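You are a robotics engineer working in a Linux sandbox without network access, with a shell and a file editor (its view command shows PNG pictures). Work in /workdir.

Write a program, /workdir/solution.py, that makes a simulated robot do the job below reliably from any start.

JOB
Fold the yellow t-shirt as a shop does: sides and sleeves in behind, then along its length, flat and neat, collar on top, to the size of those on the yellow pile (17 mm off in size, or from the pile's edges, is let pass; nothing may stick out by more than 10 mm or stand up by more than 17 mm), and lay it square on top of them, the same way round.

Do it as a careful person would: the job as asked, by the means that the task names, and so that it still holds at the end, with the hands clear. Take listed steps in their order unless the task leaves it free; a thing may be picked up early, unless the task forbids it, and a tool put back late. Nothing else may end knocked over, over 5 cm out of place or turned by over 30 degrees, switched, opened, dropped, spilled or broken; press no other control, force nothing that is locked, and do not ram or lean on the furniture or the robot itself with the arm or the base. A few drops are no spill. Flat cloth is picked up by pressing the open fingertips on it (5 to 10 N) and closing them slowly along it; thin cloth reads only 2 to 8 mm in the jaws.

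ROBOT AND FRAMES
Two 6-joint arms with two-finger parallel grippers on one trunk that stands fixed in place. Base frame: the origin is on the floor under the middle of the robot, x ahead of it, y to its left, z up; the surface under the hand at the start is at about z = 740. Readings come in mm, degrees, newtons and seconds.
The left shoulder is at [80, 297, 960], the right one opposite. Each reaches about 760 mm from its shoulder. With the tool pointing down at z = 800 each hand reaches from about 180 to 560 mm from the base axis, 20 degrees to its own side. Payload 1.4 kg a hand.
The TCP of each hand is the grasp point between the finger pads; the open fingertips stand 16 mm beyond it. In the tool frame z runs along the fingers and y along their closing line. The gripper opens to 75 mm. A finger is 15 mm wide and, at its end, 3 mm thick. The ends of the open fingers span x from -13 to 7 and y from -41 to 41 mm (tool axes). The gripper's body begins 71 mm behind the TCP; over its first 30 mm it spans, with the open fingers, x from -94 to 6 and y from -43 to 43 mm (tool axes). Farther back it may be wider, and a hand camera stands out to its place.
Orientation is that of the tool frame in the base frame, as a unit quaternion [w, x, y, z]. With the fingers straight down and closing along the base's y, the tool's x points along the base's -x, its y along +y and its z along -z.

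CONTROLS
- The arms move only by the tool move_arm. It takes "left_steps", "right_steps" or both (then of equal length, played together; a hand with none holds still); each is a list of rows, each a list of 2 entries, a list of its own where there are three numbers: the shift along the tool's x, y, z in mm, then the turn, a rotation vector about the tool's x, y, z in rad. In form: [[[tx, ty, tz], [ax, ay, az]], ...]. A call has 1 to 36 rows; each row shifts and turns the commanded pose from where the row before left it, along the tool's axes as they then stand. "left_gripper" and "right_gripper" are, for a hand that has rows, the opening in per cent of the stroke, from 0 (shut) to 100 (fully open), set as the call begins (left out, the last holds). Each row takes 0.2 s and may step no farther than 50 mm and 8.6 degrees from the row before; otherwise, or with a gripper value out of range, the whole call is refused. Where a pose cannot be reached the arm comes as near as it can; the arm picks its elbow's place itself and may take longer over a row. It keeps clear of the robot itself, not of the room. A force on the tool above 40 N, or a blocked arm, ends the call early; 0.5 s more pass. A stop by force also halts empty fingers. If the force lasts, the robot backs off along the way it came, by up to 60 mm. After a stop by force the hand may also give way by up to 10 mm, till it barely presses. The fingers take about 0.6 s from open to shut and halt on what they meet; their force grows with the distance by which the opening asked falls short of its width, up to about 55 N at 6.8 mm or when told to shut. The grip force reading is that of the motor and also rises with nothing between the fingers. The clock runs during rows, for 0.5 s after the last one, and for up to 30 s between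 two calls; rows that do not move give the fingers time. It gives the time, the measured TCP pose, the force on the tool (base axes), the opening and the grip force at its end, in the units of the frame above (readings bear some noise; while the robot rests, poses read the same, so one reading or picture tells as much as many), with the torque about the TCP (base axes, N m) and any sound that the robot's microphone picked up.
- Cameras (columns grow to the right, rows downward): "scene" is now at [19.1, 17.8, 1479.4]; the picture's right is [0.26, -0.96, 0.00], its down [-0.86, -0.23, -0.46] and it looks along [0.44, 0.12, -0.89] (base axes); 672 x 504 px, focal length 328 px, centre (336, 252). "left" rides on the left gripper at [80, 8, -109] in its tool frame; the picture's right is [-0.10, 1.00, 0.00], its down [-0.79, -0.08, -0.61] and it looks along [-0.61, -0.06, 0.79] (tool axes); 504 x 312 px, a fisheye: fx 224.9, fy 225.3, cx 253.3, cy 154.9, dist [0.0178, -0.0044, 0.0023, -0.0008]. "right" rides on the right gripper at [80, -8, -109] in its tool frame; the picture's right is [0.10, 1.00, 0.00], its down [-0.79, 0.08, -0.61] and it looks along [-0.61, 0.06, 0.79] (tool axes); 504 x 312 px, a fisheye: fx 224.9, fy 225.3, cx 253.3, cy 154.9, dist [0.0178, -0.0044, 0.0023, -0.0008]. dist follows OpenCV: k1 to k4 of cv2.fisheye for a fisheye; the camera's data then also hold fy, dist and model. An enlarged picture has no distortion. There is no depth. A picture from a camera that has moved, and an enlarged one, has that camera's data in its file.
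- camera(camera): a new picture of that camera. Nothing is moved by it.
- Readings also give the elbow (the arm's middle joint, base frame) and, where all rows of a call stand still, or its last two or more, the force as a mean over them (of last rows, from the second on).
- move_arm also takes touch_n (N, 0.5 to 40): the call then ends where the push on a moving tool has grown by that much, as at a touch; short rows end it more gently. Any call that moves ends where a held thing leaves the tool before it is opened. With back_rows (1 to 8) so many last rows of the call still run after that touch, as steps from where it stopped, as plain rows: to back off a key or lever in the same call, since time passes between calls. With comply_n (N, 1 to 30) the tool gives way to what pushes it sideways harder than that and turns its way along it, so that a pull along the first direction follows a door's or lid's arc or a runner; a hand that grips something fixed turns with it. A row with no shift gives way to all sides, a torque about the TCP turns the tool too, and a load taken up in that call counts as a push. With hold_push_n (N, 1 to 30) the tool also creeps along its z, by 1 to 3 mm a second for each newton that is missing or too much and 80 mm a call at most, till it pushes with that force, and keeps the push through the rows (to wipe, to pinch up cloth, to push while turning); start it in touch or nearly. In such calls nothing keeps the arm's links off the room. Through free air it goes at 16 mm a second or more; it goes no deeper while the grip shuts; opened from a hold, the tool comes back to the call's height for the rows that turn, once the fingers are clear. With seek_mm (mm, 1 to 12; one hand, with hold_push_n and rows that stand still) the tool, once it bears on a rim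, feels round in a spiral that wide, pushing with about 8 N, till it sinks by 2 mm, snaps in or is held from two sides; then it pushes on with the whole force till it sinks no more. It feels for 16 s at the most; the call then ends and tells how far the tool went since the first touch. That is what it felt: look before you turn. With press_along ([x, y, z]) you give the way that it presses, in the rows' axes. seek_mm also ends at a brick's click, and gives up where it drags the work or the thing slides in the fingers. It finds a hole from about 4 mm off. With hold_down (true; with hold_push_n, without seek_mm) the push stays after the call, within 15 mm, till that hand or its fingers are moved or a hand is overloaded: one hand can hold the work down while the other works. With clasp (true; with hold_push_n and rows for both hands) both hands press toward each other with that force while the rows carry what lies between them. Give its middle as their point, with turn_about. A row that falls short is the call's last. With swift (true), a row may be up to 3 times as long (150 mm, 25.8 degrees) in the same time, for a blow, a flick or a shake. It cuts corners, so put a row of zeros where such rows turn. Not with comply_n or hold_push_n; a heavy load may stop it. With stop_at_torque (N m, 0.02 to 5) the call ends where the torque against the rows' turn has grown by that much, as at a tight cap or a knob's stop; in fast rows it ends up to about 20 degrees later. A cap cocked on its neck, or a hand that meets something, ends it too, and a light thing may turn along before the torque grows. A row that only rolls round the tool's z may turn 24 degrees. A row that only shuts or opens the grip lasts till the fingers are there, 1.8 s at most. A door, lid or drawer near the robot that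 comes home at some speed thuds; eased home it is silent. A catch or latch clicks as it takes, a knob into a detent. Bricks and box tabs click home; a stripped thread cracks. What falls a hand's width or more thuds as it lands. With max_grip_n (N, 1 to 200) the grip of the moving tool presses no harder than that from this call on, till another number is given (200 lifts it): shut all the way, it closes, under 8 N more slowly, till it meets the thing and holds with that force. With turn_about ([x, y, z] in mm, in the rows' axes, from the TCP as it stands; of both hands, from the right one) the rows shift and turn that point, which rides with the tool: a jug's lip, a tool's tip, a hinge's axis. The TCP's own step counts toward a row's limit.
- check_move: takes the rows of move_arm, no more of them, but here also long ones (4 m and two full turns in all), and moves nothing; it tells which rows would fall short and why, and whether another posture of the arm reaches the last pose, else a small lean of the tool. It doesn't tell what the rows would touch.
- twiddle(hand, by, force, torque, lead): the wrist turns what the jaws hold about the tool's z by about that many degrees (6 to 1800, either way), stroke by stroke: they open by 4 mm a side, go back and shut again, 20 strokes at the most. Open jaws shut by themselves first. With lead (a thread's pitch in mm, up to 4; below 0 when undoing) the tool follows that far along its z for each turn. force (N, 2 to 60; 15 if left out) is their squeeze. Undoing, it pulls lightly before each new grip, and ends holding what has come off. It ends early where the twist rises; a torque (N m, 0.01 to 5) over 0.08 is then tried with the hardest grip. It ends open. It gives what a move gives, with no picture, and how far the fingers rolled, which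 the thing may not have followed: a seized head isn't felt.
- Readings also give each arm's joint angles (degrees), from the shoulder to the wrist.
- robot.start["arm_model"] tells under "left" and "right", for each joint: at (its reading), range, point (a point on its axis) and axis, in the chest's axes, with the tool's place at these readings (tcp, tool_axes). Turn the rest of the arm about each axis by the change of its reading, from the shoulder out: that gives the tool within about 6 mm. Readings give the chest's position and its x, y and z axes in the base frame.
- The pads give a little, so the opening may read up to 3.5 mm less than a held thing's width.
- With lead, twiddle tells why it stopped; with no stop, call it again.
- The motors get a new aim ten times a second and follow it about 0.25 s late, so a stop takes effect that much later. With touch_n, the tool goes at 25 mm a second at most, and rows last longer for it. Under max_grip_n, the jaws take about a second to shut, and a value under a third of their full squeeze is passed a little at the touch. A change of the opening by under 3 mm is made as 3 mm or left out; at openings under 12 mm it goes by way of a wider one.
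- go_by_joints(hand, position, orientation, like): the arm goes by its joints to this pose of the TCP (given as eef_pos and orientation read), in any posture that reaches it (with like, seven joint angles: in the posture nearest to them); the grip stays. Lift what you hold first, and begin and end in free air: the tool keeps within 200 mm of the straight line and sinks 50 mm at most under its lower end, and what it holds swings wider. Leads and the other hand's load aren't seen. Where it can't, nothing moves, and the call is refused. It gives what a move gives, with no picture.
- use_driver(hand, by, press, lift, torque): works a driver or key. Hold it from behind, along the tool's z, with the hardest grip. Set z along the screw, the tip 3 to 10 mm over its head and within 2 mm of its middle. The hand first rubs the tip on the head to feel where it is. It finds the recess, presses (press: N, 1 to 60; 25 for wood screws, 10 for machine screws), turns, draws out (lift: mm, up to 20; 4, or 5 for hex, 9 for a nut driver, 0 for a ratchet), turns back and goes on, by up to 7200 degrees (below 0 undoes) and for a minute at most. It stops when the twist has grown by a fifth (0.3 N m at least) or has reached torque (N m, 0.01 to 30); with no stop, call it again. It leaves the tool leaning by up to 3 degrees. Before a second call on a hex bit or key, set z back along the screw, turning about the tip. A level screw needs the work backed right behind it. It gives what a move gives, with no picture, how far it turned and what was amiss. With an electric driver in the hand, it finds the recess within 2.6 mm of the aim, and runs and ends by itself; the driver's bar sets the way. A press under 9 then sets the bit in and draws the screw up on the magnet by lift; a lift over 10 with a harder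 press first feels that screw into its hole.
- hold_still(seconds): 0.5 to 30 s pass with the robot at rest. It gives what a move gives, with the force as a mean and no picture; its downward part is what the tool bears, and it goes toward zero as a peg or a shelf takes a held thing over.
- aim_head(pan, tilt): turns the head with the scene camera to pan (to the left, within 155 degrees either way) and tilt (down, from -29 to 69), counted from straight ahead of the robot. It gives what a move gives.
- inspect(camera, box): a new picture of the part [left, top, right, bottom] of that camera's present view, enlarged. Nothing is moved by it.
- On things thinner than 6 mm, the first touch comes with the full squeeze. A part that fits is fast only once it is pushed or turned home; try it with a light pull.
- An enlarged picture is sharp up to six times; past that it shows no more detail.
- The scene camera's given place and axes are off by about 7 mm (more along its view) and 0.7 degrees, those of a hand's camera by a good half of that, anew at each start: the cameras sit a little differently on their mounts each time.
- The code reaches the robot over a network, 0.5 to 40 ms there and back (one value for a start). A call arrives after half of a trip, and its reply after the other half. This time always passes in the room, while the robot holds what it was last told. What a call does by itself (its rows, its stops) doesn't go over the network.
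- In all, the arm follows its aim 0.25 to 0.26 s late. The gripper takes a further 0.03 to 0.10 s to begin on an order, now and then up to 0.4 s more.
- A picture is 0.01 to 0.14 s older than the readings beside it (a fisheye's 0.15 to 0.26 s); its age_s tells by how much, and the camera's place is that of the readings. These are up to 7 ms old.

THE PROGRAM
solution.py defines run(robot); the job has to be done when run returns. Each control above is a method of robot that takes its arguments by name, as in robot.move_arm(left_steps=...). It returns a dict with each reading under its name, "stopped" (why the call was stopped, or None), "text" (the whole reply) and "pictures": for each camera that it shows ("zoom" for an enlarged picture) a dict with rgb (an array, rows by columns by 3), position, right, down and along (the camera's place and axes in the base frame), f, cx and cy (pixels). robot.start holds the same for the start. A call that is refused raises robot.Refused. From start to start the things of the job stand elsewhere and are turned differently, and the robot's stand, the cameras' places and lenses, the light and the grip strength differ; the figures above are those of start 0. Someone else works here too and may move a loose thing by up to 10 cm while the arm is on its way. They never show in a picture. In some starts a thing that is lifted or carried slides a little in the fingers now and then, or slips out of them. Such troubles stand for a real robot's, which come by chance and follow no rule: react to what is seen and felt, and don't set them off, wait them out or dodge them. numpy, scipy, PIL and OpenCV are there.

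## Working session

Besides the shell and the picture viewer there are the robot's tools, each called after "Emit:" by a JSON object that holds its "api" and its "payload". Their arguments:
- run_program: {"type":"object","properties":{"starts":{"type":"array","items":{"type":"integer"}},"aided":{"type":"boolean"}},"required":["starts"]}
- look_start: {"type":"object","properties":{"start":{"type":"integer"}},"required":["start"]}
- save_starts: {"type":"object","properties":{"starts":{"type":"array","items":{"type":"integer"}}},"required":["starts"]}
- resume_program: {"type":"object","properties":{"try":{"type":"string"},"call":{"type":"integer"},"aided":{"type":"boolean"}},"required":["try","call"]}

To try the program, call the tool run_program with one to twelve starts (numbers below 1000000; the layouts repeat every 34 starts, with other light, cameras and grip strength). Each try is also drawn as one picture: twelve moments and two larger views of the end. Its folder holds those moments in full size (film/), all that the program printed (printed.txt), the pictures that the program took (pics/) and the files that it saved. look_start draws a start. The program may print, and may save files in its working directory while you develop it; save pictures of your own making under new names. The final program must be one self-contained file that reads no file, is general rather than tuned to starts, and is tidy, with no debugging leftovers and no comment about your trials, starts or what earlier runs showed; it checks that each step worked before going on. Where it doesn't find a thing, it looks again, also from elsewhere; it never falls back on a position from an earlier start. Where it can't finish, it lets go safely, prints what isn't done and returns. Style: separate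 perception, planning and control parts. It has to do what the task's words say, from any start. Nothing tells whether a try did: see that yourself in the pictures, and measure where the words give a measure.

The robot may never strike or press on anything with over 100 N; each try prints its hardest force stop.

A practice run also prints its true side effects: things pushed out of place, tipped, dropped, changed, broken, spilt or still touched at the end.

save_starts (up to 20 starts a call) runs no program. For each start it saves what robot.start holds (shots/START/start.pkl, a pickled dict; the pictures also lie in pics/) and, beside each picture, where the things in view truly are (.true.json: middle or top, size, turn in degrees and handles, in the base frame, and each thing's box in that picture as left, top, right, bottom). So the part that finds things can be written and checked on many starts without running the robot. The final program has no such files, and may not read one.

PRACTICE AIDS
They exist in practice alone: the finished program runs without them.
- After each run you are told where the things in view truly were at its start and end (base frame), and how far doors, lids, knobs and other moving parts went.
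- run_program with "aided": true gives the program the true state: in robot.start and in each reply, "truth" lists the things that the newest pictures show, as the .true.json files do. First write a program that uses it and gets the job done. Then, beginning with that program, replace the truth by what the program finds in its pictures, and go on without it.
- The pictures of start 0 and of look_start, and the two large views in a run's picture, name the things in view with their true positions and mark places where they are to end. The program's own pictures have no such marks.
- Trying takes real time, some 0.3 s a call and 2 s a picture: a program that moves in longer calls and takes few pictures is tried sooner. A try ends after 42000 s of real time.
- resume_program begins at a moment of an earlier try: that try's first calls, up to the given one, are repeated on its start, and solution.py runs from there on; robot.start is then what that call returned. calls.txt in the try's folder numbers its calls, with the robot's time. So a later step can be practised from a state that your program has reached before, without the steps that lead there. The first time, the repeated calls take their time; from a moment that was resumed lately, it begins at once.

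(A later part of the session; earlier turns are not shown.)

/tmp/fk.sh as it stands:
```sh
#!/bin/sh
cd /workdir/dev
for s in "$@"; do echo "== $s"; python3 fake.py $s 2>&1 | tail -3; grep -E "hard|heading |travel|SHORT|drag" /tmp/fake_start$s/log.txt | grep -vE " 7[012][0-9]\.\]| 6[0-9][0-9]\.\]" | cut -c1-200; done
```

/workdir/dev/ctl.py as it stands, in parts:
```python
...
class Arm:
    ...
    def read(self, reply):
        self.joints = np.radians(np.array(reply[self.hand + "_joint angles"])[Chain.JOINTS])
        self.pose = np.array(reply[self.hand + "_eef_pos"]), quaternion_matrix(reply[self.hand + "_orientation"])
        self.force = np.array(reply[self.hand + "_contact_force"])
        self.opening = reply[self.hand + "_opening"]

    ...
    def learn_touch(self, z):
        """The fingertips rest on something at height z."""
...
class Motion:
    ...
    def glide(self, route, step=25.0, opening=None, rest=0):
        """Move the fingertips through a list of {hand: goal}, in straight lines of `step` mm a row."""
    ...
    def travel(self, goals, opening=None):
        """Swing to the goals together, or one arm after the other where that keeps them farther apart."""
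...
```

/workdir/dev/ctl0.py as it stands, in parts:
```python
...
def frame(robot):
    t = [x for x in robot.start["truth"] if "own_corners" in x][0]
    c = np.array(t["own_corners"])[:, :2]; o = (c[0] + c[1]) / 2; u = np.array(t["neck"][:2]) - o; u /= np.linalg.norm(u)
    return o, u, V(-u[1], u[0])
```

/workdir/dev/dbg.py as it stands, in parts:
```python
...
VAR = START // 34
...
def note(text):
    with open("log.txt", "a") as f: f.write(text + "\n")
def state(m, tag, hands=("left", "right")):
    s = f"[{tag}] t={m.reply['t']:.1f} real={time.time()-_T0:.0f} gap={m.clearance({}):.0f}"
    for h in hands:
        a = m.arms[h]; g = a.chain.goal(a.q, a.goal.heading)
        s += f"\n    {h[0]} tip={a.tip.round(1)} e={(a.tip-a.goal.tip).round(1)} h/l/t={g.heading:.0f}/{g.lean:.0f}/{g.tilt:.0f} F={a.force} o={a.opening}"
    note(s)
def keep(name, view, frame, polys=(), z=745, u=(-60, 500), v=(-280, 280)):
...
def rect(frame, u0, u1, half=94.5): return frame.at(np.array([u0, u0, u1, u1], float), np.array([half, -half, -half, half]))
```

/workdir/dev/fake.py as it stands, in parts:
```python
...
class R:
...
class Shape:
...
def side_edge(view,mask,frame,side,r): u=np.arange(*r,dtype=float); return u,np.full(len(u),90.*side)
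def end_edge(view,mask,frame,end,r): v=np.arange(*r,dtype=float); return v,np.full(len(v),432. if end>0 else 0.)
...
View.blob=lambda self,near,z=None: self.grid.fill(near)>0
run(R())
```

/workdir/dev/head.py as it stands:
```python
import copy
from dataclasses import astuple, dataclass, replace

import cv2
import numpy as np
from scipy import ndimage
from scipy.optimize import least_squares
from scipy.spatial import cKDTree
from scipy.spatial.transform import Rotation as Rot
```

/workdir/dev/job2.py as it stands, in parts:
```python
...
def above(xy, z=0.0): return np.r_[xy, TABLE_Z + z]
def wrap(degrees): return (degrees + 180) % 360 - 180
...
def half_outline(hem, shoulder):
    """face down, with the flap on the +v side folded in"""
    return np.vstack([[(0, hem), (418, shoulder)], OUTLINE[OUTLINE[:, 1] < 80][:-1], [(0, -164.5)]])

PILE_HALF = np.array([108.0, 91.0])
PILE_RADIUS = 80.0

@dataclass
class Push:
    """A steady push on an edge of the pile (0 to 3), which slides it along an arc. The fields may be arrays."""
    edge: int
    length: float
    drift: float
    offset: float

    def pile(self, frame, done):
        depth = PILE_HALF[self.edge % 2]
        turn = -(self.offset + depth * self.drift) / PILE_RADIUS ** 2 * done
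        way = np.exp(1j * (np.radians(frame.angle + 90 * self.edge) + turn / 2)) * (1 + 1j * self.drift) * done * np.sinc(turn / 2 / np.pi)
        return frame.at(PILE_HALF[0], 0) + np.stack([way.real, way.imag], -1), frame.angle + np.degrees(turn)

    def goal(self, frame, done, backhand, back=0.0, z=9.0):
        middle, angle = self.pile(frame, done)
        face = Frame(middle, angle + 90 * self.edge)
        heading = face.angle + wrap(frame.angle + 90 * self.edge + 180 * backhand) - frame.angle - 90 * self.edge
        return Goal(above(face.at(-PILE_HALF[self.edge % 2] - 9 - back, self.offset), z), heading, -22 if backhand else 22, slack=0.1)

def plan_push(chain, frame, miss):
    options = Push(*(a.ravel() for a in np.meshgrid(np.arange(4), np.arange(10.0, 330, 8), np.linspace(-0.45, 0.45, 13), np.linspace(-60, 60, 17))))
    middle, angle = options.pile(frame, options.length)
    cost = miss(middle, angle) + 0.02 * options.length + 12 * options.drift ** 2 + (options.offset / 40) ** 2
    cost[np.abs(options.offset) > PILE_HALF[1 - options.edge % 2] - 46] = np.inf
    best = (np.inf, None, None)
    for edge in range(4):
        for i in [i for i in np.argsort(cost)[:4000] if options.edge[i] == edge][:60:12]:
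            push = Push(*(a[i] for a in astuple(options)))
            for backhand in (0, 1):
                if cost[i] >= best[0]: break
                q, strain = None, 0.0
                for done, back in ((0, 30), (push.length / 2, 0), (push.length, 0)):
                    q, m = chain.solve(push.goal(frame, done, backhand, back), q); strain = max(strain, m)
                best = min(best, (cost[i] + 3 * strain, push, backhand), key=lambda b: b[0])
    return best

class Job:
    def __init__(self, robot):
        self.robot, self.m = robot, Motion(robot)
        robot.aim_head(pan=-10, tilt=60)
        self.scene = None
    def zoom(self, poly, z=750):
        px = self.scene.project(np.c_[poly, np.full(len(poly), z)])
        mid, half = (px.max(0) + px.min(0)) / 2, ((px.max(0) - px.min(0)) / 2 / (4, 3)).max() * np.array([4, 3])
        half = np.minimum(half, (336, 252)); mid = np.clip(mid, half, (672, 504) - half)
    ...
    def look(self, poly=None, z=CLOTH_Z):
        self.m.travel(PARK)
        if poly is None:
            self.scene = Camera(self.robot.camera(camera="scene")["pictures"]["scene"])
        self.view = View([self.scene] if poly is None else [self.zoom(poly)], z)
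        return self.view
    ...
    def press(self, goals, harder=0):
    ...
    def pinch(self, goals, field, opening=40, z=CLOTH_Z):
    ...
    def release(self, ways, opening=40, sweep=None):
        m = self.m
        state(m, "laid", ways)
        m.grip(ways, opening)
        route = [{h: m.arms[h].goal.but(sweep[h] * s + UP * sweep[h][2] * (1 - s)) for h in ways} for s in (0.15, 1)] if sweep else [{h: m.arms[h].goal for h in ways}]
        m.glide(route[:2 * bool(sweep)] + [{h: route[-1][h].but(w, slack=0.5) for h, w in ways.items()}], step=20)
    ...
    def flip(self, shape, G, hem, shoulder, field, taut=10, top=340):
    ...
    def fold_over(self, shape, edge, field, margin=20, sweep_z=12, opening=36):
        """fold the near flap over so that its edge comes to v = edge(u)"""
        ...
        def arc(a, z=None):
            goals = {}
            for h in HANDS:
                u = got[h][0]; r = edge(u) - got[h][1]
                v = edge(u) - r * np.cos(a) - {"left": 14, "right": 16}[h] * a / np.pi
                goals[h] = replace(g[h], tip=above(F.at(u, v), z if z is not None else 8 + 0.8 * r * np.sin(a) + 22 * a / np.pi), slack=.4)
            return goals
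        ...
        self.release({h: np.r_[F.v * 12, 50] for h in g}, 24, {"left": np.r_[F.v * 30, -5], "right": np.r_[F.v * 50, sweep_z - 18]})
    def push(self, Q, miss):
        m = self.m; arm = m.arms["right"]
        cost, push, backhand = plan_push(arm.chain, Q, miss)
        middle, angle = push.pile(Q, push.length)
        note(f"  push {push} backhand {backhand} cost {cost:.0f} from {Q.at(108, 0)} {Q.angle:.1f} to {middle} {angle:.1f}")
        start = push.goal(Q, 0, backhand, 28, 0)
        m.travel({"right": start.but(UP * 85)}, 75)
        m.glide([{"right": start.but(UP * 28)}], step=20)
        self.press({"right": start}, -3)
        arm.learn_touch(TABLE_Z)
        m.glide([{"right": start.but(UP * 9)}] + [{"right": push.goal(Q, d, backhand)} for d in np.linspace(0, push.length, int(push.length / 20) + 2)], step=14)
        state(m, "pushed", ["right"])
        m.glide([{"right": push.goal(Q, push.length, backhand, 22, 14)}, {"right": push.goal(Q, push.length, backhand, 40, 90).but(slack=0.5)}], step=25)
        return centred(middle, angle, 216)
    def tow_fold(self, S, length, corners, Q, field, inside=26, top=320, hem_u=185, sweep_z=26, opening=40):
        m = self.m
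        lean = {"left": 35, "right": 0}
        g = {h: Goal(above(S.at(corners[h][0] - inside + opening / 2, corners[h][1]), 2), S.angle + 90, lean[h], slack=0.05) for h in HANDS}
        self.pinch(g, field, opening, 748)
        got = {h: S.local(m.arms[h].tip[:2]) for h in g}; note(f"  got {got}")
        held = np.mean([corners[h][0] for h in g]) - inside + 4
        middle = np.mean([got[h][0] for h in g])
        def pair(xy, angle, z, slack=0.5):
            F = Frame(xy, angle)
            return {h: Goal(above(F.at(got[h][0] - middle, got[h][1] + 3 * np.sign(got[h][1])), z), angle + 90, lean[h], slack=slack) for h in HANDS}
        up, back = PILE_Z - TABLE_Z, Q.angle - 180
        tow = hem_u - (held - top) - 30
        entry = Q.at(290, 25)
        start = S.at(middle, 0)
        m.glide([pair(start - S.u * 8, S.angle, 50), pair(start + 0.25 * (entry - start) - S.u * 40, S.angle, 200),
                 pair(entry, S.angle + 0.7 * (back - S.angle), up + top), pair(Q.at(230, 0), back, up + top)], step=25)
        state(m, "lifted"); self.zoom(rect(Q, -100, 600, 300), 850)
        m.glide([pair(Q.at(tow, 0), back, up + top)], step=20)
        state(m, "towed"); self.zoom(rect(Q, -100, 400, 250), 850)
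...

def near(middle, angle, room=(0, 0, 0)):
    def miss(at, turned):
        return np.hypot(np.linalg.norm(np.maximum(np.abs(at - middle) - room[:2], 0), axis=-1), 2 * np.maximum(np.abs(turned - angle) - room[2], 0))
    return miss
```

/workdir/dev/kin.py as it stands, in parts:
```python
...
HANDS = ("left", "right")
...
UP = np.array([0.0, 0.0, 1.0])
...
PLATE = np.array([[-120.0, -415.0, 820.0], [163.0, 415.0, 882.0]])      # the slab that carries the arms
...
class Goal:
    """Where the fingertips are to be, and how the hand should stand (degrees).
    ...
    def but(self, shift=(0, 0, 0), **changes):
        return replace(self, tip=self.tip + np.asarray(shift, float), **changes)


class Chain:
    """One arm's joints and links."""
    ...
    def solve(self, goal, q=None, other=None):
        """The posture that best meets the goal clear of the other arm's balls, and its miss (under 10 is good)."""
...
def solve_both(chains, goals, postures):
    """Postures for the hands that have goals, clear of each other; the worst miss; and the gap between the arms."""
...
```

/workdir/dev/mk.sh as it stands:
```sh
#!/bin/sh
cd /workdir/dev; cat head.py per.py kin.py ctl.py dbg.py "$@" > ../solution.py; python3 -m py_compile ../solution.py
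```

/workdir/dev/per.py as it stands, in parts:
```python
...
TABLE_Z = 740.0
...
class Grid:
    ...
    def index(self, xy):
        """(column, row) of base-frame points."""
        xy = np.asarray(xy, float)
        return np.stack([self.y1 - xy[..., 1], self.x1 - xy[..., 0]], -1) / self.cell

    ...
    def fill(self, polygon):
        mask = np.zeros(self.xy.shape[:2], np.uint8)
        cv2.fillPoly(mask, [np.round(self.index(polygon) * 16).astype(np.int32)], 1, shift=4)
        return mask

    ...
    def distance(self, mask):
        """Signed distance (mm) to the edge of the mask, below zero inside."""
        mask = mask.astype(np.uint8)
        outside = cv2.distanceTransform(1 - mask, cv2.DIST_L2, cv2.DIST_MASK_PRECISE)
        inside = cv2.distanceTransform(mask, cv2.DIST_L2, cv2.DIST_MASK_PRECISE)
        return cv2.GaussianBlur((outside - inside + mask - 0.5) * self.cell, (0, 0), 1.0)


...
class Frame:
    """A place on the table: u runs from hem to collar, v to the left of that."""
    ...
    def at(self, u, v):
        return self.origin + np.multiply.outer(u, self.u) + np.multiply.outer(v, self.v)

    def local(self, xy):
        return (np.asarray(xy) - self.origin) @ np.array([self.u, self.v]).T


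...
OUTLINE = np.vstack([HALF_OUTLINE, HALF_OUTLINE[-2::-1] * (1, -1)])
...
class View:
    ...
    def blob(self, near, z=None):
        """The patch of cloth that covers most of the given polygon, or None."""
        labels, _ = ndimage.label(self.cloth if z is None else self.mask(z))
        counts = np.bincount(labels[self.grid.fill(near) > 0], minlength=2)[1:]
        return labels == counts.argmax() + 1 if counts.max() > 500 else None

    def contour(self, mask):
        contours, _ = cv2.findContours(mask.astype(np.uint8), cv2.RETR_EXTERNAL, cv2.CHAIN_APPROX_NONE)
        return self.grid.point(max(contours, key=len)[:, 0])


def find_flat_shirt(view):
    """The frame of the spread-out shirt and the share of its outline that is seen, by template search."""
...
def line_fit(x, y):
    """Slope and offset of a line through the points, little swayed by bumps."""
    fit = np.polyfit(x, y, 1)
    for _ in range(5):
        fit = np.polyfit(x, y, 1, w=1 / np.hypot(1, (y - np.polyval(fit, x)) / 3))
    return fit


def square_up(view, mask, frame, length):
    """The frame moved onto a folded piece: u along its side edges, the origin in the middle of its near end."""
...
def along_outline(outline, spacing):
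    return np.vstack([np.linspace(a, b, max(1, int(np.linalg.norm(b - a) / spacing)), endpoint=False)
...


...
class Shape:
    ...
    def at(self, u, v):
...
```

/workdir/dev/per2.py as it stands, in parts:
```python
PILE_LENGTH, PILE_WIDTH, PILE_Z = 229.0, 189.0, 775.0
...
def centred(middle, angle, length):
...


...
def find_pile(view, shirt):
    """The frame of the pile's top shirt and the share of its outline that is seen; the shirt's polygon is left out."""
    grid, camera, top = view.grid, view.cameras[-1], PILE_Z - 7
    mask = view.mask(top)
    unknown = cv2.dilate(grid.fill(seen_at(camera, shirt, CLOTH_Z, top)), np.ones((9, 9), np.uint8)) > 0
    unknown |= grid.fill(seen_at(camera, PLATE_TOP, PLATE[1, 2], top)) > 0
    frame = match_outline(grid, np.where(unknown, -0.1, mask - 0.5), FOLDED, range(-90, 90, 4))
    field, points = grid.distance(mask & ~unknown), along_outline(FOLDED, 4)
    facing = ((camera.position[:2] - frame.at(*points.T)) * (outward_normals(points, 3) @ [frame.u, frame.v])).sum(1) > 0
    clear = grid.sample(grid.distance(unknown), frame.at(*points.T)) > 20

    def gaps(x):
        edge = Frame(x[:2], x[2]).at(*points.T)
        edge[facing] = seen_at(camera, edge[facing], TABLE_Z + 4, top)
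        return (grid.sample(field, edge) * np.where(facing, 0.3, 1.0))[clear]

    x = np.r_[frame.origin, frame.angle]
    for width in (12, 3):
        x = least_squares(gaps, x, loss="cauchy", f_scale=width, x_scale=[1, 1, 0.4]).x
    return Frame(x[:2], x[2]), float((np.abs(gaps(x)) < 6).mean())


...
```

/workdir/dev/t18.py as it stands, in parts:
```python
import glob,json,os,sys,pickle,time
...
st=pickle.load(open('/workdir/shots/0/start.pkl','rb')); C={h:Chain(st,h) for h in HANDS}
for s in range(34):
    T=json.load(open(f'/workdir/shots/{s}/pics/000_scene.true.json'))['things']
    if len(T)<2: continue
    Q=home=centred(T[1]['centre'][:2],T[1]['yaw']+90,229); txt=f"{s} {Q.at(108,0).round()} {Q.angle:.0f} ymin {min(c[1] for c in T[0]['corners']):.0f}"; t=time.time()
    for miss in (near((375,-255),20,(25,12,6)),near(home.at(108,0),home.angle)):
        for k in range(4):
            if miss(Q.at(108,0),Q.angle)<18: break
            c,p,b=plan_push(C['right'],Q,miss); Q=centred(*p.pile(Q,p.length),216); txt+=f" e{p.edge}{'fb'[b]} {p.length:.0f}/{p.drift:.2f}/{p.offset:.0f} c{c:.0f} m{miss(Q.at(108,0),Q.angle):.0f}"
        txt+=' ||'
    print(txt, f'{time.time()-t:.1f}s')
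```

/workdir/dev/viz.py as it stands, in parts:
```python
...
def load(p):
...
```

View /tmp/a.png

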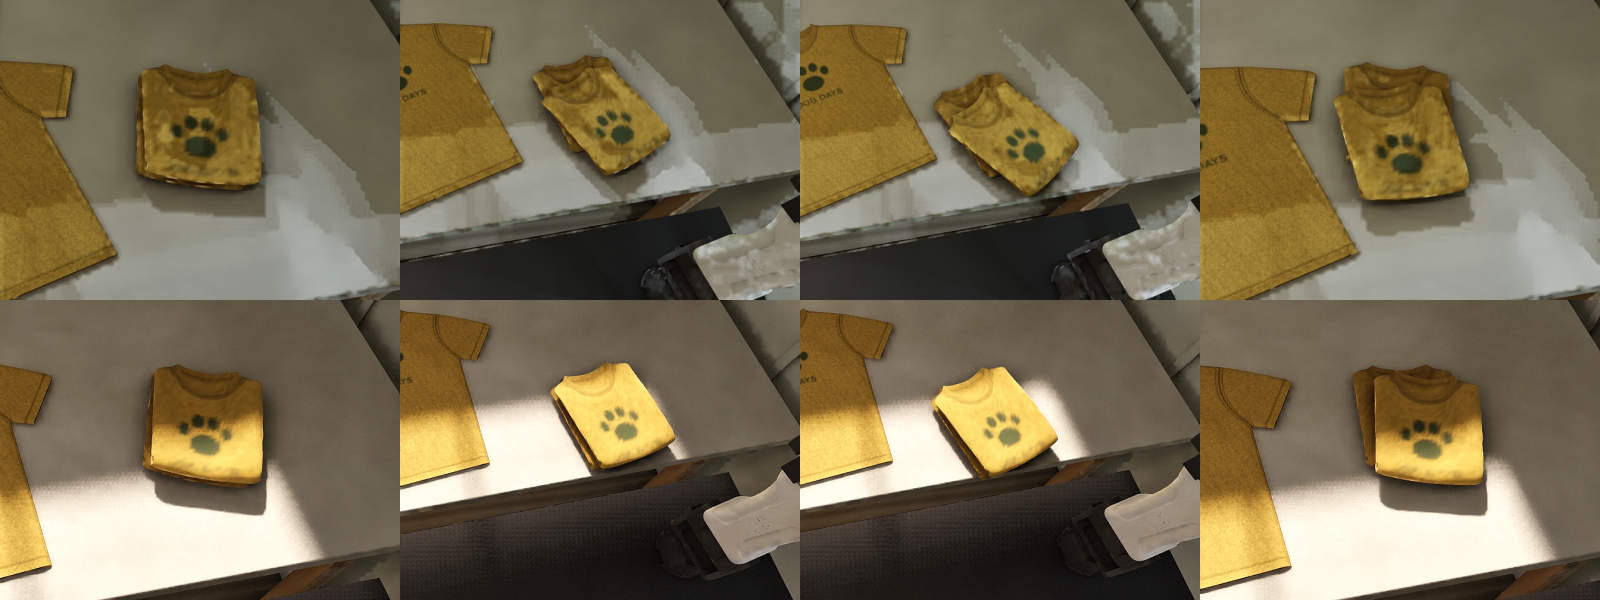

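```bash
cd /workdir/dev; grep -h -A1 pushed ../runs/012_start{0,13,6,12,5}/log.txt | grep -o "e=.*" | head -14; python3 - <<'E'
s=open('job2.py').read()
a=s.index('@dataclass\nclass Push'); b=s.index('class Job:')
s=s[:a]+'''@dataclass
class Push:
    """A steady push on an edge of the pile (0 to 3), off its middle by the offset. The fields may be arrays."""
    edge: int
    length: float
    offset: float

    def slide(self, middle, angle, share=1.0):
        """The pile's middle (as a complex number) and angle after this share of the push; it slides along an arc."""
        done = self.length * share
        turn = -self.offset / PILE_RADIUS ** 2 * done
        return (middle + np.exp(1j * (np.radians(angle + 90 * self.edge) + turn / 2)) * done * np.sinc(turn / 2 / np.pi),
                angle + np.degrees(turn))

    def contact(self, middle, angle, share, back=0.0):
        """Where the fingertips then are, and the way that they push (complex numbers)."""
        middle, angle = self.slide(middle, angle, share)
        way = np.exp(1j * np.radians(angle + 90 * self.edge))
        return middle + way * (1j * self.offset - PILE_HALF[self.edge % 2] - 9 - back), way

    def roomy(self, middle, angle, base):
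        """Whether a hand that leans back from the pile has the reach and the room for it, roughly."""
        fine = np.abs(self.offset) < PILE_HALF[1 - self.edge % 2] - 44
        for share, back in ((0.0, 28), (1.0, 0)):
            tip, way = self.contact(middle, angle, share, back)
            fine = fine & (np.abs(tip - 45 * way - base) < 505) & (np.abs(tip - 45 * way - base) > 150)
            for corner in (tip - way * (130 + 55j), tip - way * (130 - 55j)):
                fine = fine & ((corner.real > PLATE[1, 0] + 10) | (np.abs(corner.imag) > PLATE[1, 1] + 10))
        return fine

    def goal(self, frame, share, backhand, back=0.0, z=9.0):
        middle = complex(*frame.at(PILE_HALF[0], 0))
        tip, _ = self.contact(middle, frame.angle, share, back)
        heading = wrap(frame.angle + 90 * self.edge + 180 * backhand) + self.slide(middle, frame.angle, share)[1] - frame.angle
        return Goal(above((tip.real, tip.imag), z), heading, -26 if backhand else 26, slack=0.05)

def plan_push(chain, frame, miss):
    """The first of the one or two pushes that best bring the miss down, and whether it is made backhand."""
    options = Push(*(a.ravel() for a in np.meshgrid(np.arange(4), np.r_[12:100:11, 112:330:16], np.linspace(-60, 60, 13))))
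    effort = 6 + 0.02 * options.length + 3 * (options.edge % 2 == 0)
    base, middle = complex(*chain.points[0, :2]), complex(*frame.at(PILE_HALF[0], 0))
    first = np.nonzero(options.roomy(middle, frame.angle, base))[0]
    halfway = [a[first, None] for a in options.slide(middle, frame.angle)]
    then = np.where(options.roomy(*halfway, base), effort + miss(*options.slide(*halfway)), np.inf).min(1)
    cost = effort[first] + np.minimum(miss(*halfway)[:, 0], then + 6)
    for i in np.argsort(cost)[:150]:
        push = Push(*(a[first[i]] for a in astuple(options)))
        leans = []
        for backhand in (0, 1):
            q, least = None, 90.0
            for share, back in ((0, 28), (0.5, 0), (1, 0)):
                goal = push.goal(frame, share, backhand, back)
                q, strain = chain.solve(goal, q)
                least = min(least, chain.goal(q, goal.heading).lean * (1 - 2 * backhand) if strain < 6 else -90)
            leans.append(least)
        if max(leans) > 10:
            return cost[i], push, int(np.argmax(leans))
    return None

def tow_legs(S, got, held, length, Q, top=320, hem_u=185):
    lean = {"left": 35, "right": 0}
    middle = np.mean([got[h][0] for h in got])
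    def pair(xy, angle, z, slack=0.5):
        F = Frame(xy, angle)
        return {h: Goal(above(F.at(got[h][0] - middle, got[h][1] + 3 * np.sign(got[h][1])), z), angle + 90, lean[h], slack=slack) for h in HANDS}
    up, back = PILE_Z - TABLE_Z, Q.angle - 180
    tow = hem_u - (held - top) - 30
    entry = Q.at(265, 45)
    start = S.at(middle, 0)
    rest = held - hem_u
    end = 224 - (length - held) - 4
    return [[pair(start - S.u * 8, S.angle, 50), pair(start + 0.25 * (entry - start) - S.u * 40, S.angle, 200),
             pair(entry, S.angle + 0.7 * (back - S.angle), up + top), pair(Q.at(210, 0), back, up + top)],
            [pair(Q.at(tow, 0), back, up + top)], [pair(Q.at(-8, 0), back, up + rest)],
            [pair(Q.at(end * np.sin(a) - 8 * np.cos(a), 0), back, up + 30 + (rest - 30) * np.cos(a) * (1 - 0.1 * np.sin(2 * a))) for a in np.radians([20, 40, 60, 78, 90])]]

'''+s[b:]
a=s.index('    def push(self, Q, miss)'); b=s.index('def near(')
s=s[:a]+'''    def push(self, Q, miss):
        m = self.m; arm = m.arms["right"]
        cost, push, backhand = plan_push(arm.chain, Q, miss)
        middle, angle = push.slide(complex(*Q.at(108, 0)), Q.angle)
        note(f"  push {push.edge} {push.length:.0f} {push.offset:.0f} backhand {backhand} cost {cost:.0f} from {Q.at(108, 0)} {Q.angle:.1f} to {middle:.0f} {angle:.1f}")
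        start = push.goal(Q, 0, backhand, 28, 0)
        m.travel({"right": start.but(UP * 85)}, 75)
        m.glide([{"right": start.but(UP * 28)}], step=20)
        self.press({"right": start}, -3)
        if arm.tip[2] > TABLE_Z + 16:
            note("  BLOCKED"); m.glide([{"right": start.but(UP * 90)}]); return Q
        arm.learn_touch(TABLE_Z)
        m.glide([{"right": start.but(UP * 8)}] + [{"right": push.goal(Q, s, backhand)} for s in np.linspace(0, 1, int(push.length / 20) + 2)], step=16)
        state(m, "pushed", ["right"])
        m.glide([{"right": push.goal(Q, 1, backhand, 22, 14)}, {"right": push.goal(Q, 1, backhand, 40, 90).but(slack=0.5)}], step=25)
        return centred((middle.real, middle.imag), angle, 216)
    def tow_fold(self, S, length, corners, Q, field, inside=26, top=320, hem_u=185, sweep_z=26, opening=40):
        m = self.m
        lean = {"left": 35, "right": 0}
        g = {h: Goal(above(S.at(corners[h][0] - inside + opening / 2, corners[h][1]), 2), S.angle + 90, lean[h], slack=0.05) for h in HANDS}
        self.pinch(g, field, opening, 748)
        got = {h: S.local(m.arms[h].tip[:2]) for h in g}; note(f"  got {got}")
        held = np.mean([corners[h][0] for h in g]) - inside + 4
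        for name, leg in zip(("lifted", "towed", "stood", "turned"), tow_legs(S, got, held, length, Q, top, hem_u)):
            m.glide(leg, step=23); state(m, name); self.zoom(rect(Q, -100, 450, 260), 830)
        self.release({h: np.r_[Q.u * 12, 50] for h in g}, 26, {h: np.r_[Q.u * 45, sweep_z - 30] for h in g})

def near(middle, angle, room=(0, 0, 0), pull=0.0):
    def miss(at, turned):
        off = np.abs([np.real(at) - middle[0], np.imag(at) - middle[1], 2 * (turned - angle)])
        return np.sqrt(sum(np.maximum(o - r, 0) ** 2 for o, r in zip(off, np.array(room) * (1, 1, 2)))) + pull * np.sqrt((off ** 2).sum(0))
    return miss
'''
s=s.replace("PILE_Z - 7","PILE_Z - 5")
open('job2.py','w').write(s)
s=open('per2.py').read().replace("775.0","773.0").replace("PILE_Z - 7","PILE_Z - 5"); open('per2.py','w').write(s)
E
cat > t17.py <<'E'
import glob,json,os,sys,pickle
os.chdir('/tmp'); exec(''.join(open('/workdir/dev/'+f).read() for f in 'head.py per.py kin.py ctl.py dbg.py per2.py job2.py'.split()))
st=pickle.load(open('/workdir/shots/0/start.pkl','rb')); C={h:Chain(st,h) for h in HANDS}
def test(route):
    q={};gap=99;out=[];ll=[];hd=[]
    for g in route:
        q,m,gp=solve_both(C,g,q); out.append(m); gap=min(gap,gp); r={h:C[h].goal(q[h],g[h].heading) for h in HANDS}
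        ll.append(r['left'].lean); hd.append(max(max(abs(r[h].heading-g[h].heading),abs(r[h].tilt)) for h in HANDS))
    return out,gap,max(ll),max(hd)
S=centred((510,175),-115,432); got={'left':np.array([400.,-74]),'right':np.array([400.,74])}
for d in (0,15,30):
    print('dir',d)
    for x in (310,380,450,480,510):
        row=''
        for y in (-210,-240,-270,-300):
            Q=centred((x,y),d,216)
            r=sum(tow_legs(S,got,395,428,Q),[]); r.append({h:g.but(np.r_[Q.u*45,0]) for h,g in r[-1].items()})
            o,gap,ll,hd=test(r); row+=f' | {max(o):4.0f}@{int(np.argmax(o)):2d} end{max(o[-2:]):3.0f} l{ll:3.0f} a{hd:3.0f}'
        print(x,row)
E
python3 t17.py
```

```text
e=[-2.2 -1.8 -5.5] h/l/t=-72/-23/-0 F=[ 2.8 -2.4 -1.4] o=75.0
e=[-0.3 -1.1 -5.1] h/l/t=-65/-22/-0 F=[ 3.1 -1.8 -1.3] o=75.0
e=[-1.2  0.4  1.5] h/l/t=-66/22/-1 F=[-1.9 -1.3  1.1] o=75.0
e=[-2.8  5.5 -0.4] h/l/t=-66/21/0 F=[0.7 1.9 0.1] o=75.0
e=[ 2.2  0.8 -7.6] h/l/t=20/-18/-0 F=[ 6.5  1.7 -1.2] o=75.0
e=[-5.9 -1.1 -1.3] h/l/t=24/20/-0 F=[-1.  -0.4  2.5] o=75.0
e=[ 6.4 -5.2 -3.7] h/l/t=-75/-21/1 F=[-1.5  0.2  0.1] o=75.0
e=[-1.5 -0.6 -5.1] h/l/t=-77/-22/-0 F=[ 1.4 -3.  -1. ] o=75.0
e=[ 1.8  4.4 -4.3] h/l/t=102/-22/-0 F=[-1.5 -0.9  0.1] o=75.0
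e=[3.9 6.3 0.2] h/l/t=-89/21/1 F=[2.1 3.2 0.3] o=75.0
e=[-5.4  1.1 -2.7] h/l/t=25/21/0 F=[ 0.6 -2.2 -1.7] o=74.9
e=[-1.7 -2.7 -4.6] h/l/t=-74/-25/-1 F=[ 4.9 -4.1 -0.2] o=74.9
e=[-2.6  1.3 -5.9] h/l/t=31/-24/1 F=[ 3.7  1.1 -1.2] o=74.9
e=[0.5 2.9 1. ] h/l/t=-62/13/0 F=[-1.   1.9  3. ] o=74.9
dir 0
310  |   14@ 4 end  0 l 65 a 30 |   14@ 4 end  0 l 66 a 28 |   16@ 5 end  0 l 68 a 28 |   11@ 4 end  0 l 69 a 20
380  |   13@ 2 end  0 l 75 a 25 |   19@ 2 end  1 l 78 a 24 |   24@ 2 end  1 l 82 a 23 |   30@ 2 end  2 l 84 a 21
450  |   25@ 2 end  3 l 86 a 29 |   41@ 2 end  4 l 90 a 29 |   57@ 2 end  5 l 93 a 31 |   82@ 2 end  7 l 97 a 32
480  |   19@ 2 end  5 l 92 a 28 |   43@ 3 end  6 l 95 a 30 |   60@ 3 end  9 l 99 a 38 |   63@ 3 end 15 l105 a 32
510  |   20@ 3 end  8 l 95 a 29 |   20@ 3 end 11 l 99 a 29 |   36@ 3 end 18 l106 a 29 |  102@ 3 end 99 l113 a 58
dir 15
310  |   12@ 4 end  0 l 60 a 24 |   11@ 4 end  0 l 61 a 22 |   10@ 4 end  0 l 63 a 22 |   25@ 5 end  0 l 64 a 18
380  |   25@ 2 end  0 l 72 a 23 |   32@ 2 end  0 l 74 a 22 |   31@ 2 end  0 l 76 a 21 |   32@ 2 end  0 l 80 a 19
450  |   52@ 3 end  0 l 75 a 30 |   49@ 2 end  0 l 80 a 33 |   74@ 2 end  1 l 85 a 33 |  109@ 2 end  2 l 88 a 40
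480  |   20@ 3 end  2 l 84 a 29 |   62@ 3 end  2 l 84 a 33 |   90@ 3 end  2 l 88 a 42 |  128@ 3 end  3 l 92 a 44
510  |   27@ 4 end  5 l 84 a 28 |   30@ 3 end  5 l 88 a 28 |   42@ 3 end  4 l 94 a 30 |   79@ 3 end  6 l 99 a 29
dir 30
310  |   10@ 4 end  0 l 58 a 23 |   24@ 5 end  0 l 59 a 21 |    8@ 3 end  0 l 60 a 16 |   40@ 7 end  0 l 61 a117
380  |   33@ 2 end  0 l 69 a 25 |   32@ 2 end  0 l 73 a 22 |   28@ 2 end  0 l 73 a 19 |   26@ 2 end  0 l 77 a 16
450  |   65@ 3 end  1 l 68 a 39 |   87@ 2 end  1 l 70 a 37 |  115@ 2 end  1 l 76 a 51 |  148@ 2 end  1 l 84 a 33
480  |   75@ 3 end  4 l 76 a 39 |   93@ 3 end  4 l 75 a 52 |  104@ 3 end  4 l103 a 34 |  118@ 2 end  3 l 84 a 43
510  |   28@ 3 end 10 l 79 a 33 |   46@ 3 end 10 l 82 a 33 |  100@ 3 end  7 l 81 a 33 |  156@ 3 end  5 l 85 a 33
```

```bash
cd /workdir/dev; cat > p9.py <<'E'

def run(robot):
    J = Job(robot); m = J.m
    view = J.look(); F, share = find_flat_shirt(view)
    Q, share = find_pile(view, F.at(*OUTLINE.T))
    def shape_of(F, outline, name):
        view = J.look(rect(F, -60, 500, 300)); mask = view.blob(rect(F, 0, 400))
        s = Shape(view.contour(mask), F, outline)
        note(f"{name}: shift {F.local(s.frame.origin)} {s.frame.angle - F.angle:.1f} share {s.share:.2f} strain {s.strain:.1f}")
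        keep(name, view, s.frame, [s.at(*along_outline(outline, 10).T)])
        return s, mask, view.grid.distance(mask)
    s, mask, field = shape_of(F, OUTLINE, "0")
    T = centred((490, 165), -88, 432)
    J.turn(s, T, field)
    s, mask, field = shape_of(T, OUTLINE, "1")
    hem, shoulder = 86, 97
    G = centred((510, 175), -115, 432)
    J.flip(s, G, hem, shoulder, field, taut=[8, 16][VAR // 4 % 2])
    s, mask, field = shape_of(G, half_outline(hem, shoulder), "2")
    F = s.frame
    u, v = side_edge(J.view, mask, F, 1, (10, 400)); line = line_fit(u, v); note(f"  far edge {v[::43]}")
    J.fold_over(s, lambda u: np.polyval(line, u) - np.interp(u, (0, 400), (172, 190)), field, margin=[18, 26][VAR % 2], sweep_z=[10, 16][VAR // 2 % 2])
    strip = rect(F, 0, 430, 110)
    def pile(Q, other):
        J.look(rect(Q, -120, 350, 220))
        Q, share = find_pile(J.view, other); note(f"PILE {Q.at(114.5, 0)} {Q.angle:.1f} share {share:.2f}"); return Q
    home = Q = pile(Q, strip)
    miss = near((375, -245), 18, (70, 15, 10), 0.1)
    for attempt in range(3):
        if miss(complex(*Q.at(108, 0)), Q.angle) < 24: break
        Q = pile(J.push(Q, miss), strip)
    view = J.look(rect(F, -60, 500, 250), 748); mask = view.blob(rect(F, 0, 400)) & (view.grid.fill(rect(Q, -25, 240, 125)) == 0)
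    S = square_up(view, mask, F, 440)
    (ul, vl), (ur, vr) = side_edge(view, mask, S, 1, (10, 400)), side_edge(view, mask, S, -1, (10, 400))
    ev, eu = end_edge(view, mask, S, 1, (-85, 85)); length = np.percentile(eu, 95)
    corners = {h: (np.interp(v, ev, eu), v) for h, v in (("left", np.median(vr[-40:-10]) + 17), ("right", np.median(vl[-40:-10]) - 17))}
    note(f"3: shift {F.local(S.origin)} {S.angle - F.angle:.1f} left {vl[::43]} right {vr[::43]} length {length} corners {np.array(list(corners.values())).ravel()}")
    keep("3", view, S, [rect(S, 0, 428)], u=(-40, 470), v=(-140, 140))
    S = Frame(S.origin, wrap(S.angle))
    J.tow_fold(S, length, corners, Q, view.grid.distance(mask), inside=[26, 34][VAR // 3 % 2], top=[320, 260][VAR // 6 % 2])
    view = J.look(rect(Q, -100, 330, 200), 790)
    keep("4", view, Q, [rect(Q, 0, 229)], z=792, u=(-60, 300), v=(-180, 180))
    miss = near(home.at(108, 0), home.angle)
    if miss(complex(*Q.at(108, 0)), Q.angle) > 18:
        Q = J.push(Q, miss)
        view = J.look(rect(Q, -100, 330, 200), 790)
        keep("5", view, Q, [rect(Q, 0, 229)], z=792, u=(-60, 300), v=(-180, 180))
    state(m, "end")
E
./mk.sh per2.py job2.py p9.py
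cat >> fake.py <<'E'
E
python3 - <<'E'
s=open('fake.py').read()
s=s.replace("run(R())","""_r=R(); _t=_r.r['truth']; _Q=[centred(_t[1]['centre'][:2],_t[1]['yaw']+90,229) if len(_t)>1 else centred((409,-442),-17,229)]
find_pile=lambda view,other:(_Q[0],1.0)
_push=Job.push
def _p(self,Q,miss): _Q[0]=_push(self,Q,miss); return _Q[0]
Job.push=_p
Job.press=lambda self,goals,harder=0: self.m.glide([goals])
run(_r); print('t',_r.r['t'])""")
open('fake.py','w').write(s)
E
sed -i 's/SHORT|drag/SHORT| push /' /tmp/fk.sh; /tmp/fk.sh 0 20 14 5 2>&1 | cut -c1-170
```

```text
== 0
t 140.30000000000004
  hold left (30, 135) heading -20.0
  hold right (362, -165) heading 40.0
  push 1 128 10 backhand 1 cost 14 from [ 360.9 -372.2] 20.0 to 329-248j 8.5
  push 3 128 -10 backhand 1 cost 9 from [ 329.4 -248.4] 8.5 to 361-372j 20.0
== 20
t 179.99999999999991
  hold left (30, 135) heading 0.0
  hold right (362, -165) heading 40.0
  push 1 89 -20 backhand 0 cost 113 from [ 519.8 -347.2] -16.0 to 532-259j -0.1
  push 1 34 -10 backhand 0 cost 110 from [ 532.1 -259.4] -0.1 to 531-225j 3.0
  push 3 12 -30 backhand 0 cost 109 from [ 531.3 -225.4] 3.0 to 532-237j 6.2
  hard goal miss 125 gap 38 l [ 653. -106. 1093.] q [ 26.  60.  34.  10.  67. 110.] r [ 714. -245. 1093.] q [ 16.  48.  41.  19. 139.  21.]
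  hard goal miss 73 gap 38 l [ 625. -151. 1093.] q [ 31.  59.  34.  13.  71. 107.] r [ 642. -302. 1093.] q [ 15.  46.  34.  49. 152.  38.]
  hard goal miss 23 gap 72 l [ 481. -166. 1093.] q [ 35.  49.  34.  49.  55. 110.] r [ 498. -318. 1093.] q [ -1.  20.  55.  78. 107.  74.]
  hard goal miss 15 gap 76 l [ 537. -160.  938.] q [ 33.  65.  34.  43.  58. 110.] r [ 554. -312.  938.] q [-5. 46. 46. 78. 92. 79.]
  hard goal miss 19 gap 72 l [ 583. -155.  892.] q [ 32.  70.  34.  33.  66. 110.] r [ 600. -307.  892.] q [-4. 59. 34. 76. 93. 81.]
  hard goal miss 22 gap 67 l [ 607. -153.  842.] q [ 32.  76.  34.  25.  71. 110.] r [ 624. -304.  842.] q [-3. 65. 34. 68. 94. 82.]
  hard goal miss 22 gap 67 l [ 613. -152.  803.] q [ 32.  80.  34.  20.  74. 110.] r [ 630. -303.  803.] q [-3. 69. 34. 64. 94. 82.]
  hard goal miss 24 gap 65 l [ 620. -151.  799.] q [ 32.  81.  34.  18.  76. 110.] r [ 637. -303.  799.] q [-3. 70. 34. 63. 95. 82.]
  hard goal miss 33 gap 58 l [ 658. -147.  799.] q [ 33.  83.  34.   7.  85. 110.] r [ 675. -299.  799.] q [-2. 71. 34. 53. 97. 82.]
  hard goal miss 36 gap 53 l [ 670. -146.  849.] q [ 32.  79.  34.   7.  86. 110.] r [ 687. -297.  849.] q [-1. 66. 34. 53. 99. 81.]
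  push 3 12 -40 backhand 0 cost 64 from [ 532.2 -237.3] 6.2 to 534-249j 10.5
== 14
t 159.89999999999998
  hold left (30, 135) heading -19.999999999999996
  hold right (362, -165) heading 20.0
  push 3 128 60 backhand 1 cost 33 from [ 268.5 -351.3] 3.0 to 206-454j -65.8
  push 1 272 -30 backhand 1 cost 18 from [ 205.8 -454.2] -65.8 to 330-233j 7.3
  push 3 272 30 backhand 1 cost 26 from [ 329.8 -232.6] 7.3 to 206-454j -65.8
== 5
t 151.10000000000005
  hold left (30, 135) heading 20.0
  hold right (362, -165) heading 40.0
  push 1 45 10 backhand 1 cost 25 from [ 363.8 -524. ] -18.0 to 379-482j -22.0
  push 1 240 -20 backhand 1 cost 12 from [ 379.2 -481.7] -22.0 to 381-247j 20.9
  hard goal miss 36 gap 38 l [ 469.  -86. 1093.] q [ 33.  30.  62.  29.  45. -32.] r [ 555. -212. 1093.] q [ 14.  35.  34.  77. 111.  56.]
  push 3 240 20 backhand 0 cost 24 from [ 381.4 -247.3] 20.9 to 379-482j -22.0
```

```bash
cd /workdir/dev; python3 - <<'E'
s=open('job2.py').read()
s=s.replace("PILE_HALF[1 - self.edge % 2] - 44","PILE_HALF[1 - self.edge % 2] - 36")
s=s.replace("(np.abs(tip - 45 * way - base) < 505)","(np.abs(tip - 45 * way - base) < np.where(self.edge % 2, 550, 490))")
s=s.replace("        return fine\n","        return fine & (np.real(self.slide(middle, angle)[0]) > np.minimum(np.real(middle), 340) - nearer)\n").replace("def roomy(self, middle, angle, base):","def roomy(self, middle, angle, base, nearer):")
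s=s.replace("options.roomy(middle, frame.angle, base)","options.roomy(middle, frame.angle, base, nearer)").replace("options.roomy(*halfway, base)","options.roomy(*halfway, base, nearer)").replace("def plan_push(chain, frame, miss):","def plan_push(chain, frame, miss, nearer=10):")
s=s.replace("np.linspace(-60, 60, 13)","np.linspace(-70, 70, 15)").replace("effort = 6 + 0.02 * options.length","effort = 8 + 0.05 * options.length")
s=s.replace("-26 if backhand else 26, slack=0.05)","-26 if backhand else 26, slack=0.25)")
s=s.replace("least = min(least, chain.goal(q, goal.heading).lean * (1 - 2 * backhand) if strain < 6 else -90)","""got = chain.goal(q, goal.heading)
                fits = np.linalg.norm(got.tip - goal.tip) < 2 and abs(got.tilt) < 15 and abs(got.heading - goal.heading) < 7
                least = min(least, got.lean * (1 - 2 * backhand) if fits else -90)""")
s=s.replace('m.travel({"right": start.but(UP * 85)}, 75)','m.travel({"right": start.but(UP * 85)}, 44)')
s=s.replace("arm.learn_touch(TABLE_Z)","arm.learn_touch(TABLE_Z + 24 * abs(np.sin(np.radians(arm.chain.goal(arm.q, start.heading).tilt))))")
s=s.replace("def push(self, Q, miss):","def push(self, Q, miss, nearer=10):").replace("plan_push(arm.chain, Q, miss)","plan_push(arm.chain, Q, miss, nearer)")
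s+='''
def workplace(strip):
    """How far a place of the pile is from one where both hands can lay the strip on it."""
    def miss(at, angle):
        corner = at + np.exp(1j * np.radians(angle)) * complex(*PILE_HALF)
        local = np.abs((corner - complex(*strip.at(215, 0))) / complex(*strip.u) + 0j)
        corner = (corner - complex(*strip.at(215, 0))) / complex(*strip.u)
        gap = np.hypot(np.maximum(np.abs(corner.real) - 215, 0), np.maximum(np.abs(corner.imag) - 95, 0))
        beyond = [305 - np.real(at), np.real(at) - 450, -265 - np.imag(at), 2 * (3 - angle), 2 * (angle - 28), 2 * (62 - gap)]
        return np.sqrt(sum(np.maximum(b, 0) ** 2 for b in beyond)) + 0.12 * np.hypot(np.abs(at - (375 - 240j)), 3 * (angle - 18))
    return miss
'''
open('job2.py','w').write(s)
s=open('p9.py').read().replace("near((375, -245), 18, (70, 15, 10), 0.1)","workplace(F)").replace("""        if miss(complex(*Q.at(108, 0)), Q.angle) < 24: break
""","""        plan = plan_push(m.chains["right"], Q, miss)
        if plan is None or plan[0] > miss(complex(*Q.at(108, 0)), Q.angle) - 8: break
""").replace("Q = J.push(Q, miss)\n","Q = J.push(Q, miss, 60)\n")
open('p9.py','w').write(s)
s=open('t18.py').read().split("for s in range")[0]+'''
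for s in range(34):
    T=json.load(open(f'/workdir/shots/{s}/pics/000_scene.true.json'))['things']
    if len(T)<2: continue
    Q=home=centred(T[1]['centre'][:2],T[1]['yaw']+90,229); txt=f"{s} {Q.at(108,0).round()} {Q.angle:.0f}"; t=time.time()
    for miss,nearer in ((workplace(centred((510,175),-115,432)),10),(near(home.at(108,0),home.angle),60)):
        for k in range(4):
            plan=plan_push(C['right'],Q,miss,nearer)
            if plan is None or plan[0]>miss(complex(*Q.at(108,0)),Q.angle)-8: break
            c,p,b=plan; a,an=p.slide(complex(*Q.at(108,0)),Q.angle); Q=centred((a.real,a.imag),an,216); txt+=f" e{p.edge}{'fb'[b]}{p.length:.0f}/{p.offset:.0f}"
        txt+=f' -> {Q.at(108,0).round()} {Q.angle:.0f} m{miss(complex(*Q.at(108,0)),Q.angle):.0f} ||'
    print(txt, f'{time.time()-t:.1f}s')
'''
open('t18.py','w').write(s)
E
python3 t18.py
```

```text
0 [ 361. -372.] 20 e1b112/10 -> [ 332. -264.] 10 m7 || e3b112/-10 -> [ 361. -372.] 20 m0 || 0.8s
1 [ 367. -417.] 1 e1b160/-10 -> [ 344. -259.] 15 m4 || e3b160/10 -> [ 367. -417.] 1 m0 || 0.7s
2 [ 398. -301.] -13 e1b56/-60 -> [ 396. -245.] 17 m3 || e3b56/60 -> [ 398. -301.] -13 m0 || 0.8s
3 [ 364. -379.] 6 e1b128/-10 -> [ 338. -254.] 17 m5 || e3b128/10 -> [ 364. -379.] 6 m0 || 0.7s
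4 [ 416. -378.] 16 e1b12/70 e1b128/-10 -> [ 382. -242.] 20 m1 || e3f128/10 e3f12/-70 -> [ 416. -378.] 16 m0 || 2.2s
5 [ 364. -524.] -18 e1b78/0 e1b208/-20 -> [ 386. -245.] 19 m2 || e3f208/20 e3f78/0 -> [ 364. -524.] -18 m0 || 1.7s
6 [ 318. -464.] 28 e0f112/10 e3f12/20 e3f12/0 e3f12/0 -> [ 431. -455.] 16 m217 || e3f320/30 e3b12/-70 e3f12/0 e1f12/-30 -> [ 287. -718.] -59 m310 || 9.7s
7 [ 303. -398.] -27 e1b144/-30 -> [ 322. -258.] 12 m7 || e3b144/30 -> [ 303. -398.] -27 m0 || 0.6s
8 [ 388. -349.] 0 e1b112/-20 -> [ 369. -239.] 20 m1 || e3f112/20 -> [ 388. -349.] 0 m0 || 0.7s
9 [ 362. -306.] 12 e1b45/-10 -> [ 351. -263.] 16 m4 || e3b45/10 -> [ 362. -306.] 12 m0 || 0.7s
10 [ 311. -295.] 30 e1b23/70 -> [ 302. -274.] 16 m19 || -> [ 302. -274.] 16 m37 || 0.3s
12 [ 359. -346.] -20 e1b89/-50 -> [ 359. -259.] 20 m3 || e3b89/50 -> [ 359. -346.] -20 m0 || 0.7s
13 [ 313. -362.] -2 e1b112/-10 -> [ 307. -250.] 8 m9 || e3b112/10 -> [ 313. -362.] -2 m0 || 0.6s
14 [ 269. -351.] 3 e3b45/60 e1b89/20 e1b78/-70 -> [ 321. -244.] 12 m7 || e3b112/20 e1b12/-70 e3b12/60 e1b12/-60 -> [ 326. -344.] -1 m58 || 4.1s
15 [ 357. -466.] 18 e0f89/0 e3f12/0 e3f12/0 e3f12/50 -> [ 452. -473.] 13 m237 || -> [ 452. -473.] 13 m96 || 8.7s
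16 [ 473. -478.] 14 e3f67/60 e3f12/30 e3f12/20 e1f78/-20 -> [ 485. -492.] -13 m267 || -> [ 485. -492.] -13 m58 || 3.8s
17 [ 365. -489.] 28 e0f67/20 e3f12/10 e3f12/0 e3f12/40 -> [ 436. -499.] 11 m266 || -> [ 436. -499.] 11 m80 || 9.1s
18 [ 390. -285.] 4 e1b45/-40 -> [ 380. -242.] 20 m1 || e3f45/40 -> [ 390. -285.] 4 m0 || 0.7s
19 [ 374. -449.] -28 e1b192/-30 -> [ 381. -264.] 24 m4 || e3b192/30 -> [ 374. -449.] -28 m0 || 0.7s
20 [ 520. -347.] -16 e3b34/-60 e3f12/40 e3f12/-10 e3f12/20 -> [ 515. -417.] -3 m194 || e3f12/-70 e3f12/-30 e3f12/60 e3f12/50 -> [ 517. -465.] -4 m120 || 9.8s
21 [ 304. -423.] -20 e1b176/-20 -> [ 317. -249.] 12 m7 || e3b176/20 -> [ 304. -423.] -20 m0 || 0.6s
22 [ 322. -383.] 3 e1b128/0 -> [ 315. -256.] 3 m9 || e3b128/0 -> [ 322. -383.] 3 m0 || 0.7s
23 [ 357. -329.] 2 e1b67/-20 -> [ 347. -263.] 14 m5 || e3b67/20 -> [ 357. -329.] 2 m0 || 0.7s
25 [ 348. -350.] -14 e1b89/-40 -> [ 345. -263.] 18 m5 || e3b89/40 -> [ 348. -350.] -14 m0 || 0.6s
26 [ 302. -334.] 14 e1b67/20 -> [ 292. -267.] 2 m25 || e3b67/-20 -> [ 302. -334.] 14 m0 || 0.6s
27 [ 400. -446.] 0 e1b12/20 e1b192/-10 -> [ 378. -244.] 15 m1 || e3b208/10 -> [ 399. -450.] -4 m8 || 2.0s
28 [ 307. -514.] 6 e0f112/10 e3f12/10 e3f12/10 e3f12/10 -> [ 415. -548.] -7 m322 || -> [ 415. -548.] -7 m117 || 7.7s
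29 [ 331. -453.] -1 e1b112/30 e1b112/-50 -> [ 372. -239.] 19 m1 || e3b112/50 e3b112/-30 -> [ 331. -453.] -1 m0 || 1.1s
30 [ 478. -342.] -20 e3b34/-70 e3f12/-70 e3f12/-40 e3f12/-60 -> [ 479. -410.] 20 m172 || e3f12/-30 e3f12/10 e3f12/70 e3f12/30 -> [ 494. -456.] 11 m131 || 12.8s
31 [ 358. -475.] 26 e0f89/10 e3f12/0 e3f12/10 e3f12/50 -> [ 451. -476.] 12 m241 || -> [ 451. -476.] 12 m97 || 7.4s
32 [ 446. -306.] -12 e1f45/-70 -> [ 444. -261.] 16 m9 || e3b45/70 -> [ 446. -306.] -12 m0 || 0.9s
33 [ 315. -422.] -24 e1b176/-20 -> [ 340. -250.] 8 m6 || e3b176/20 -> [ 315. -422.] -24 m0 || 0.6s
```

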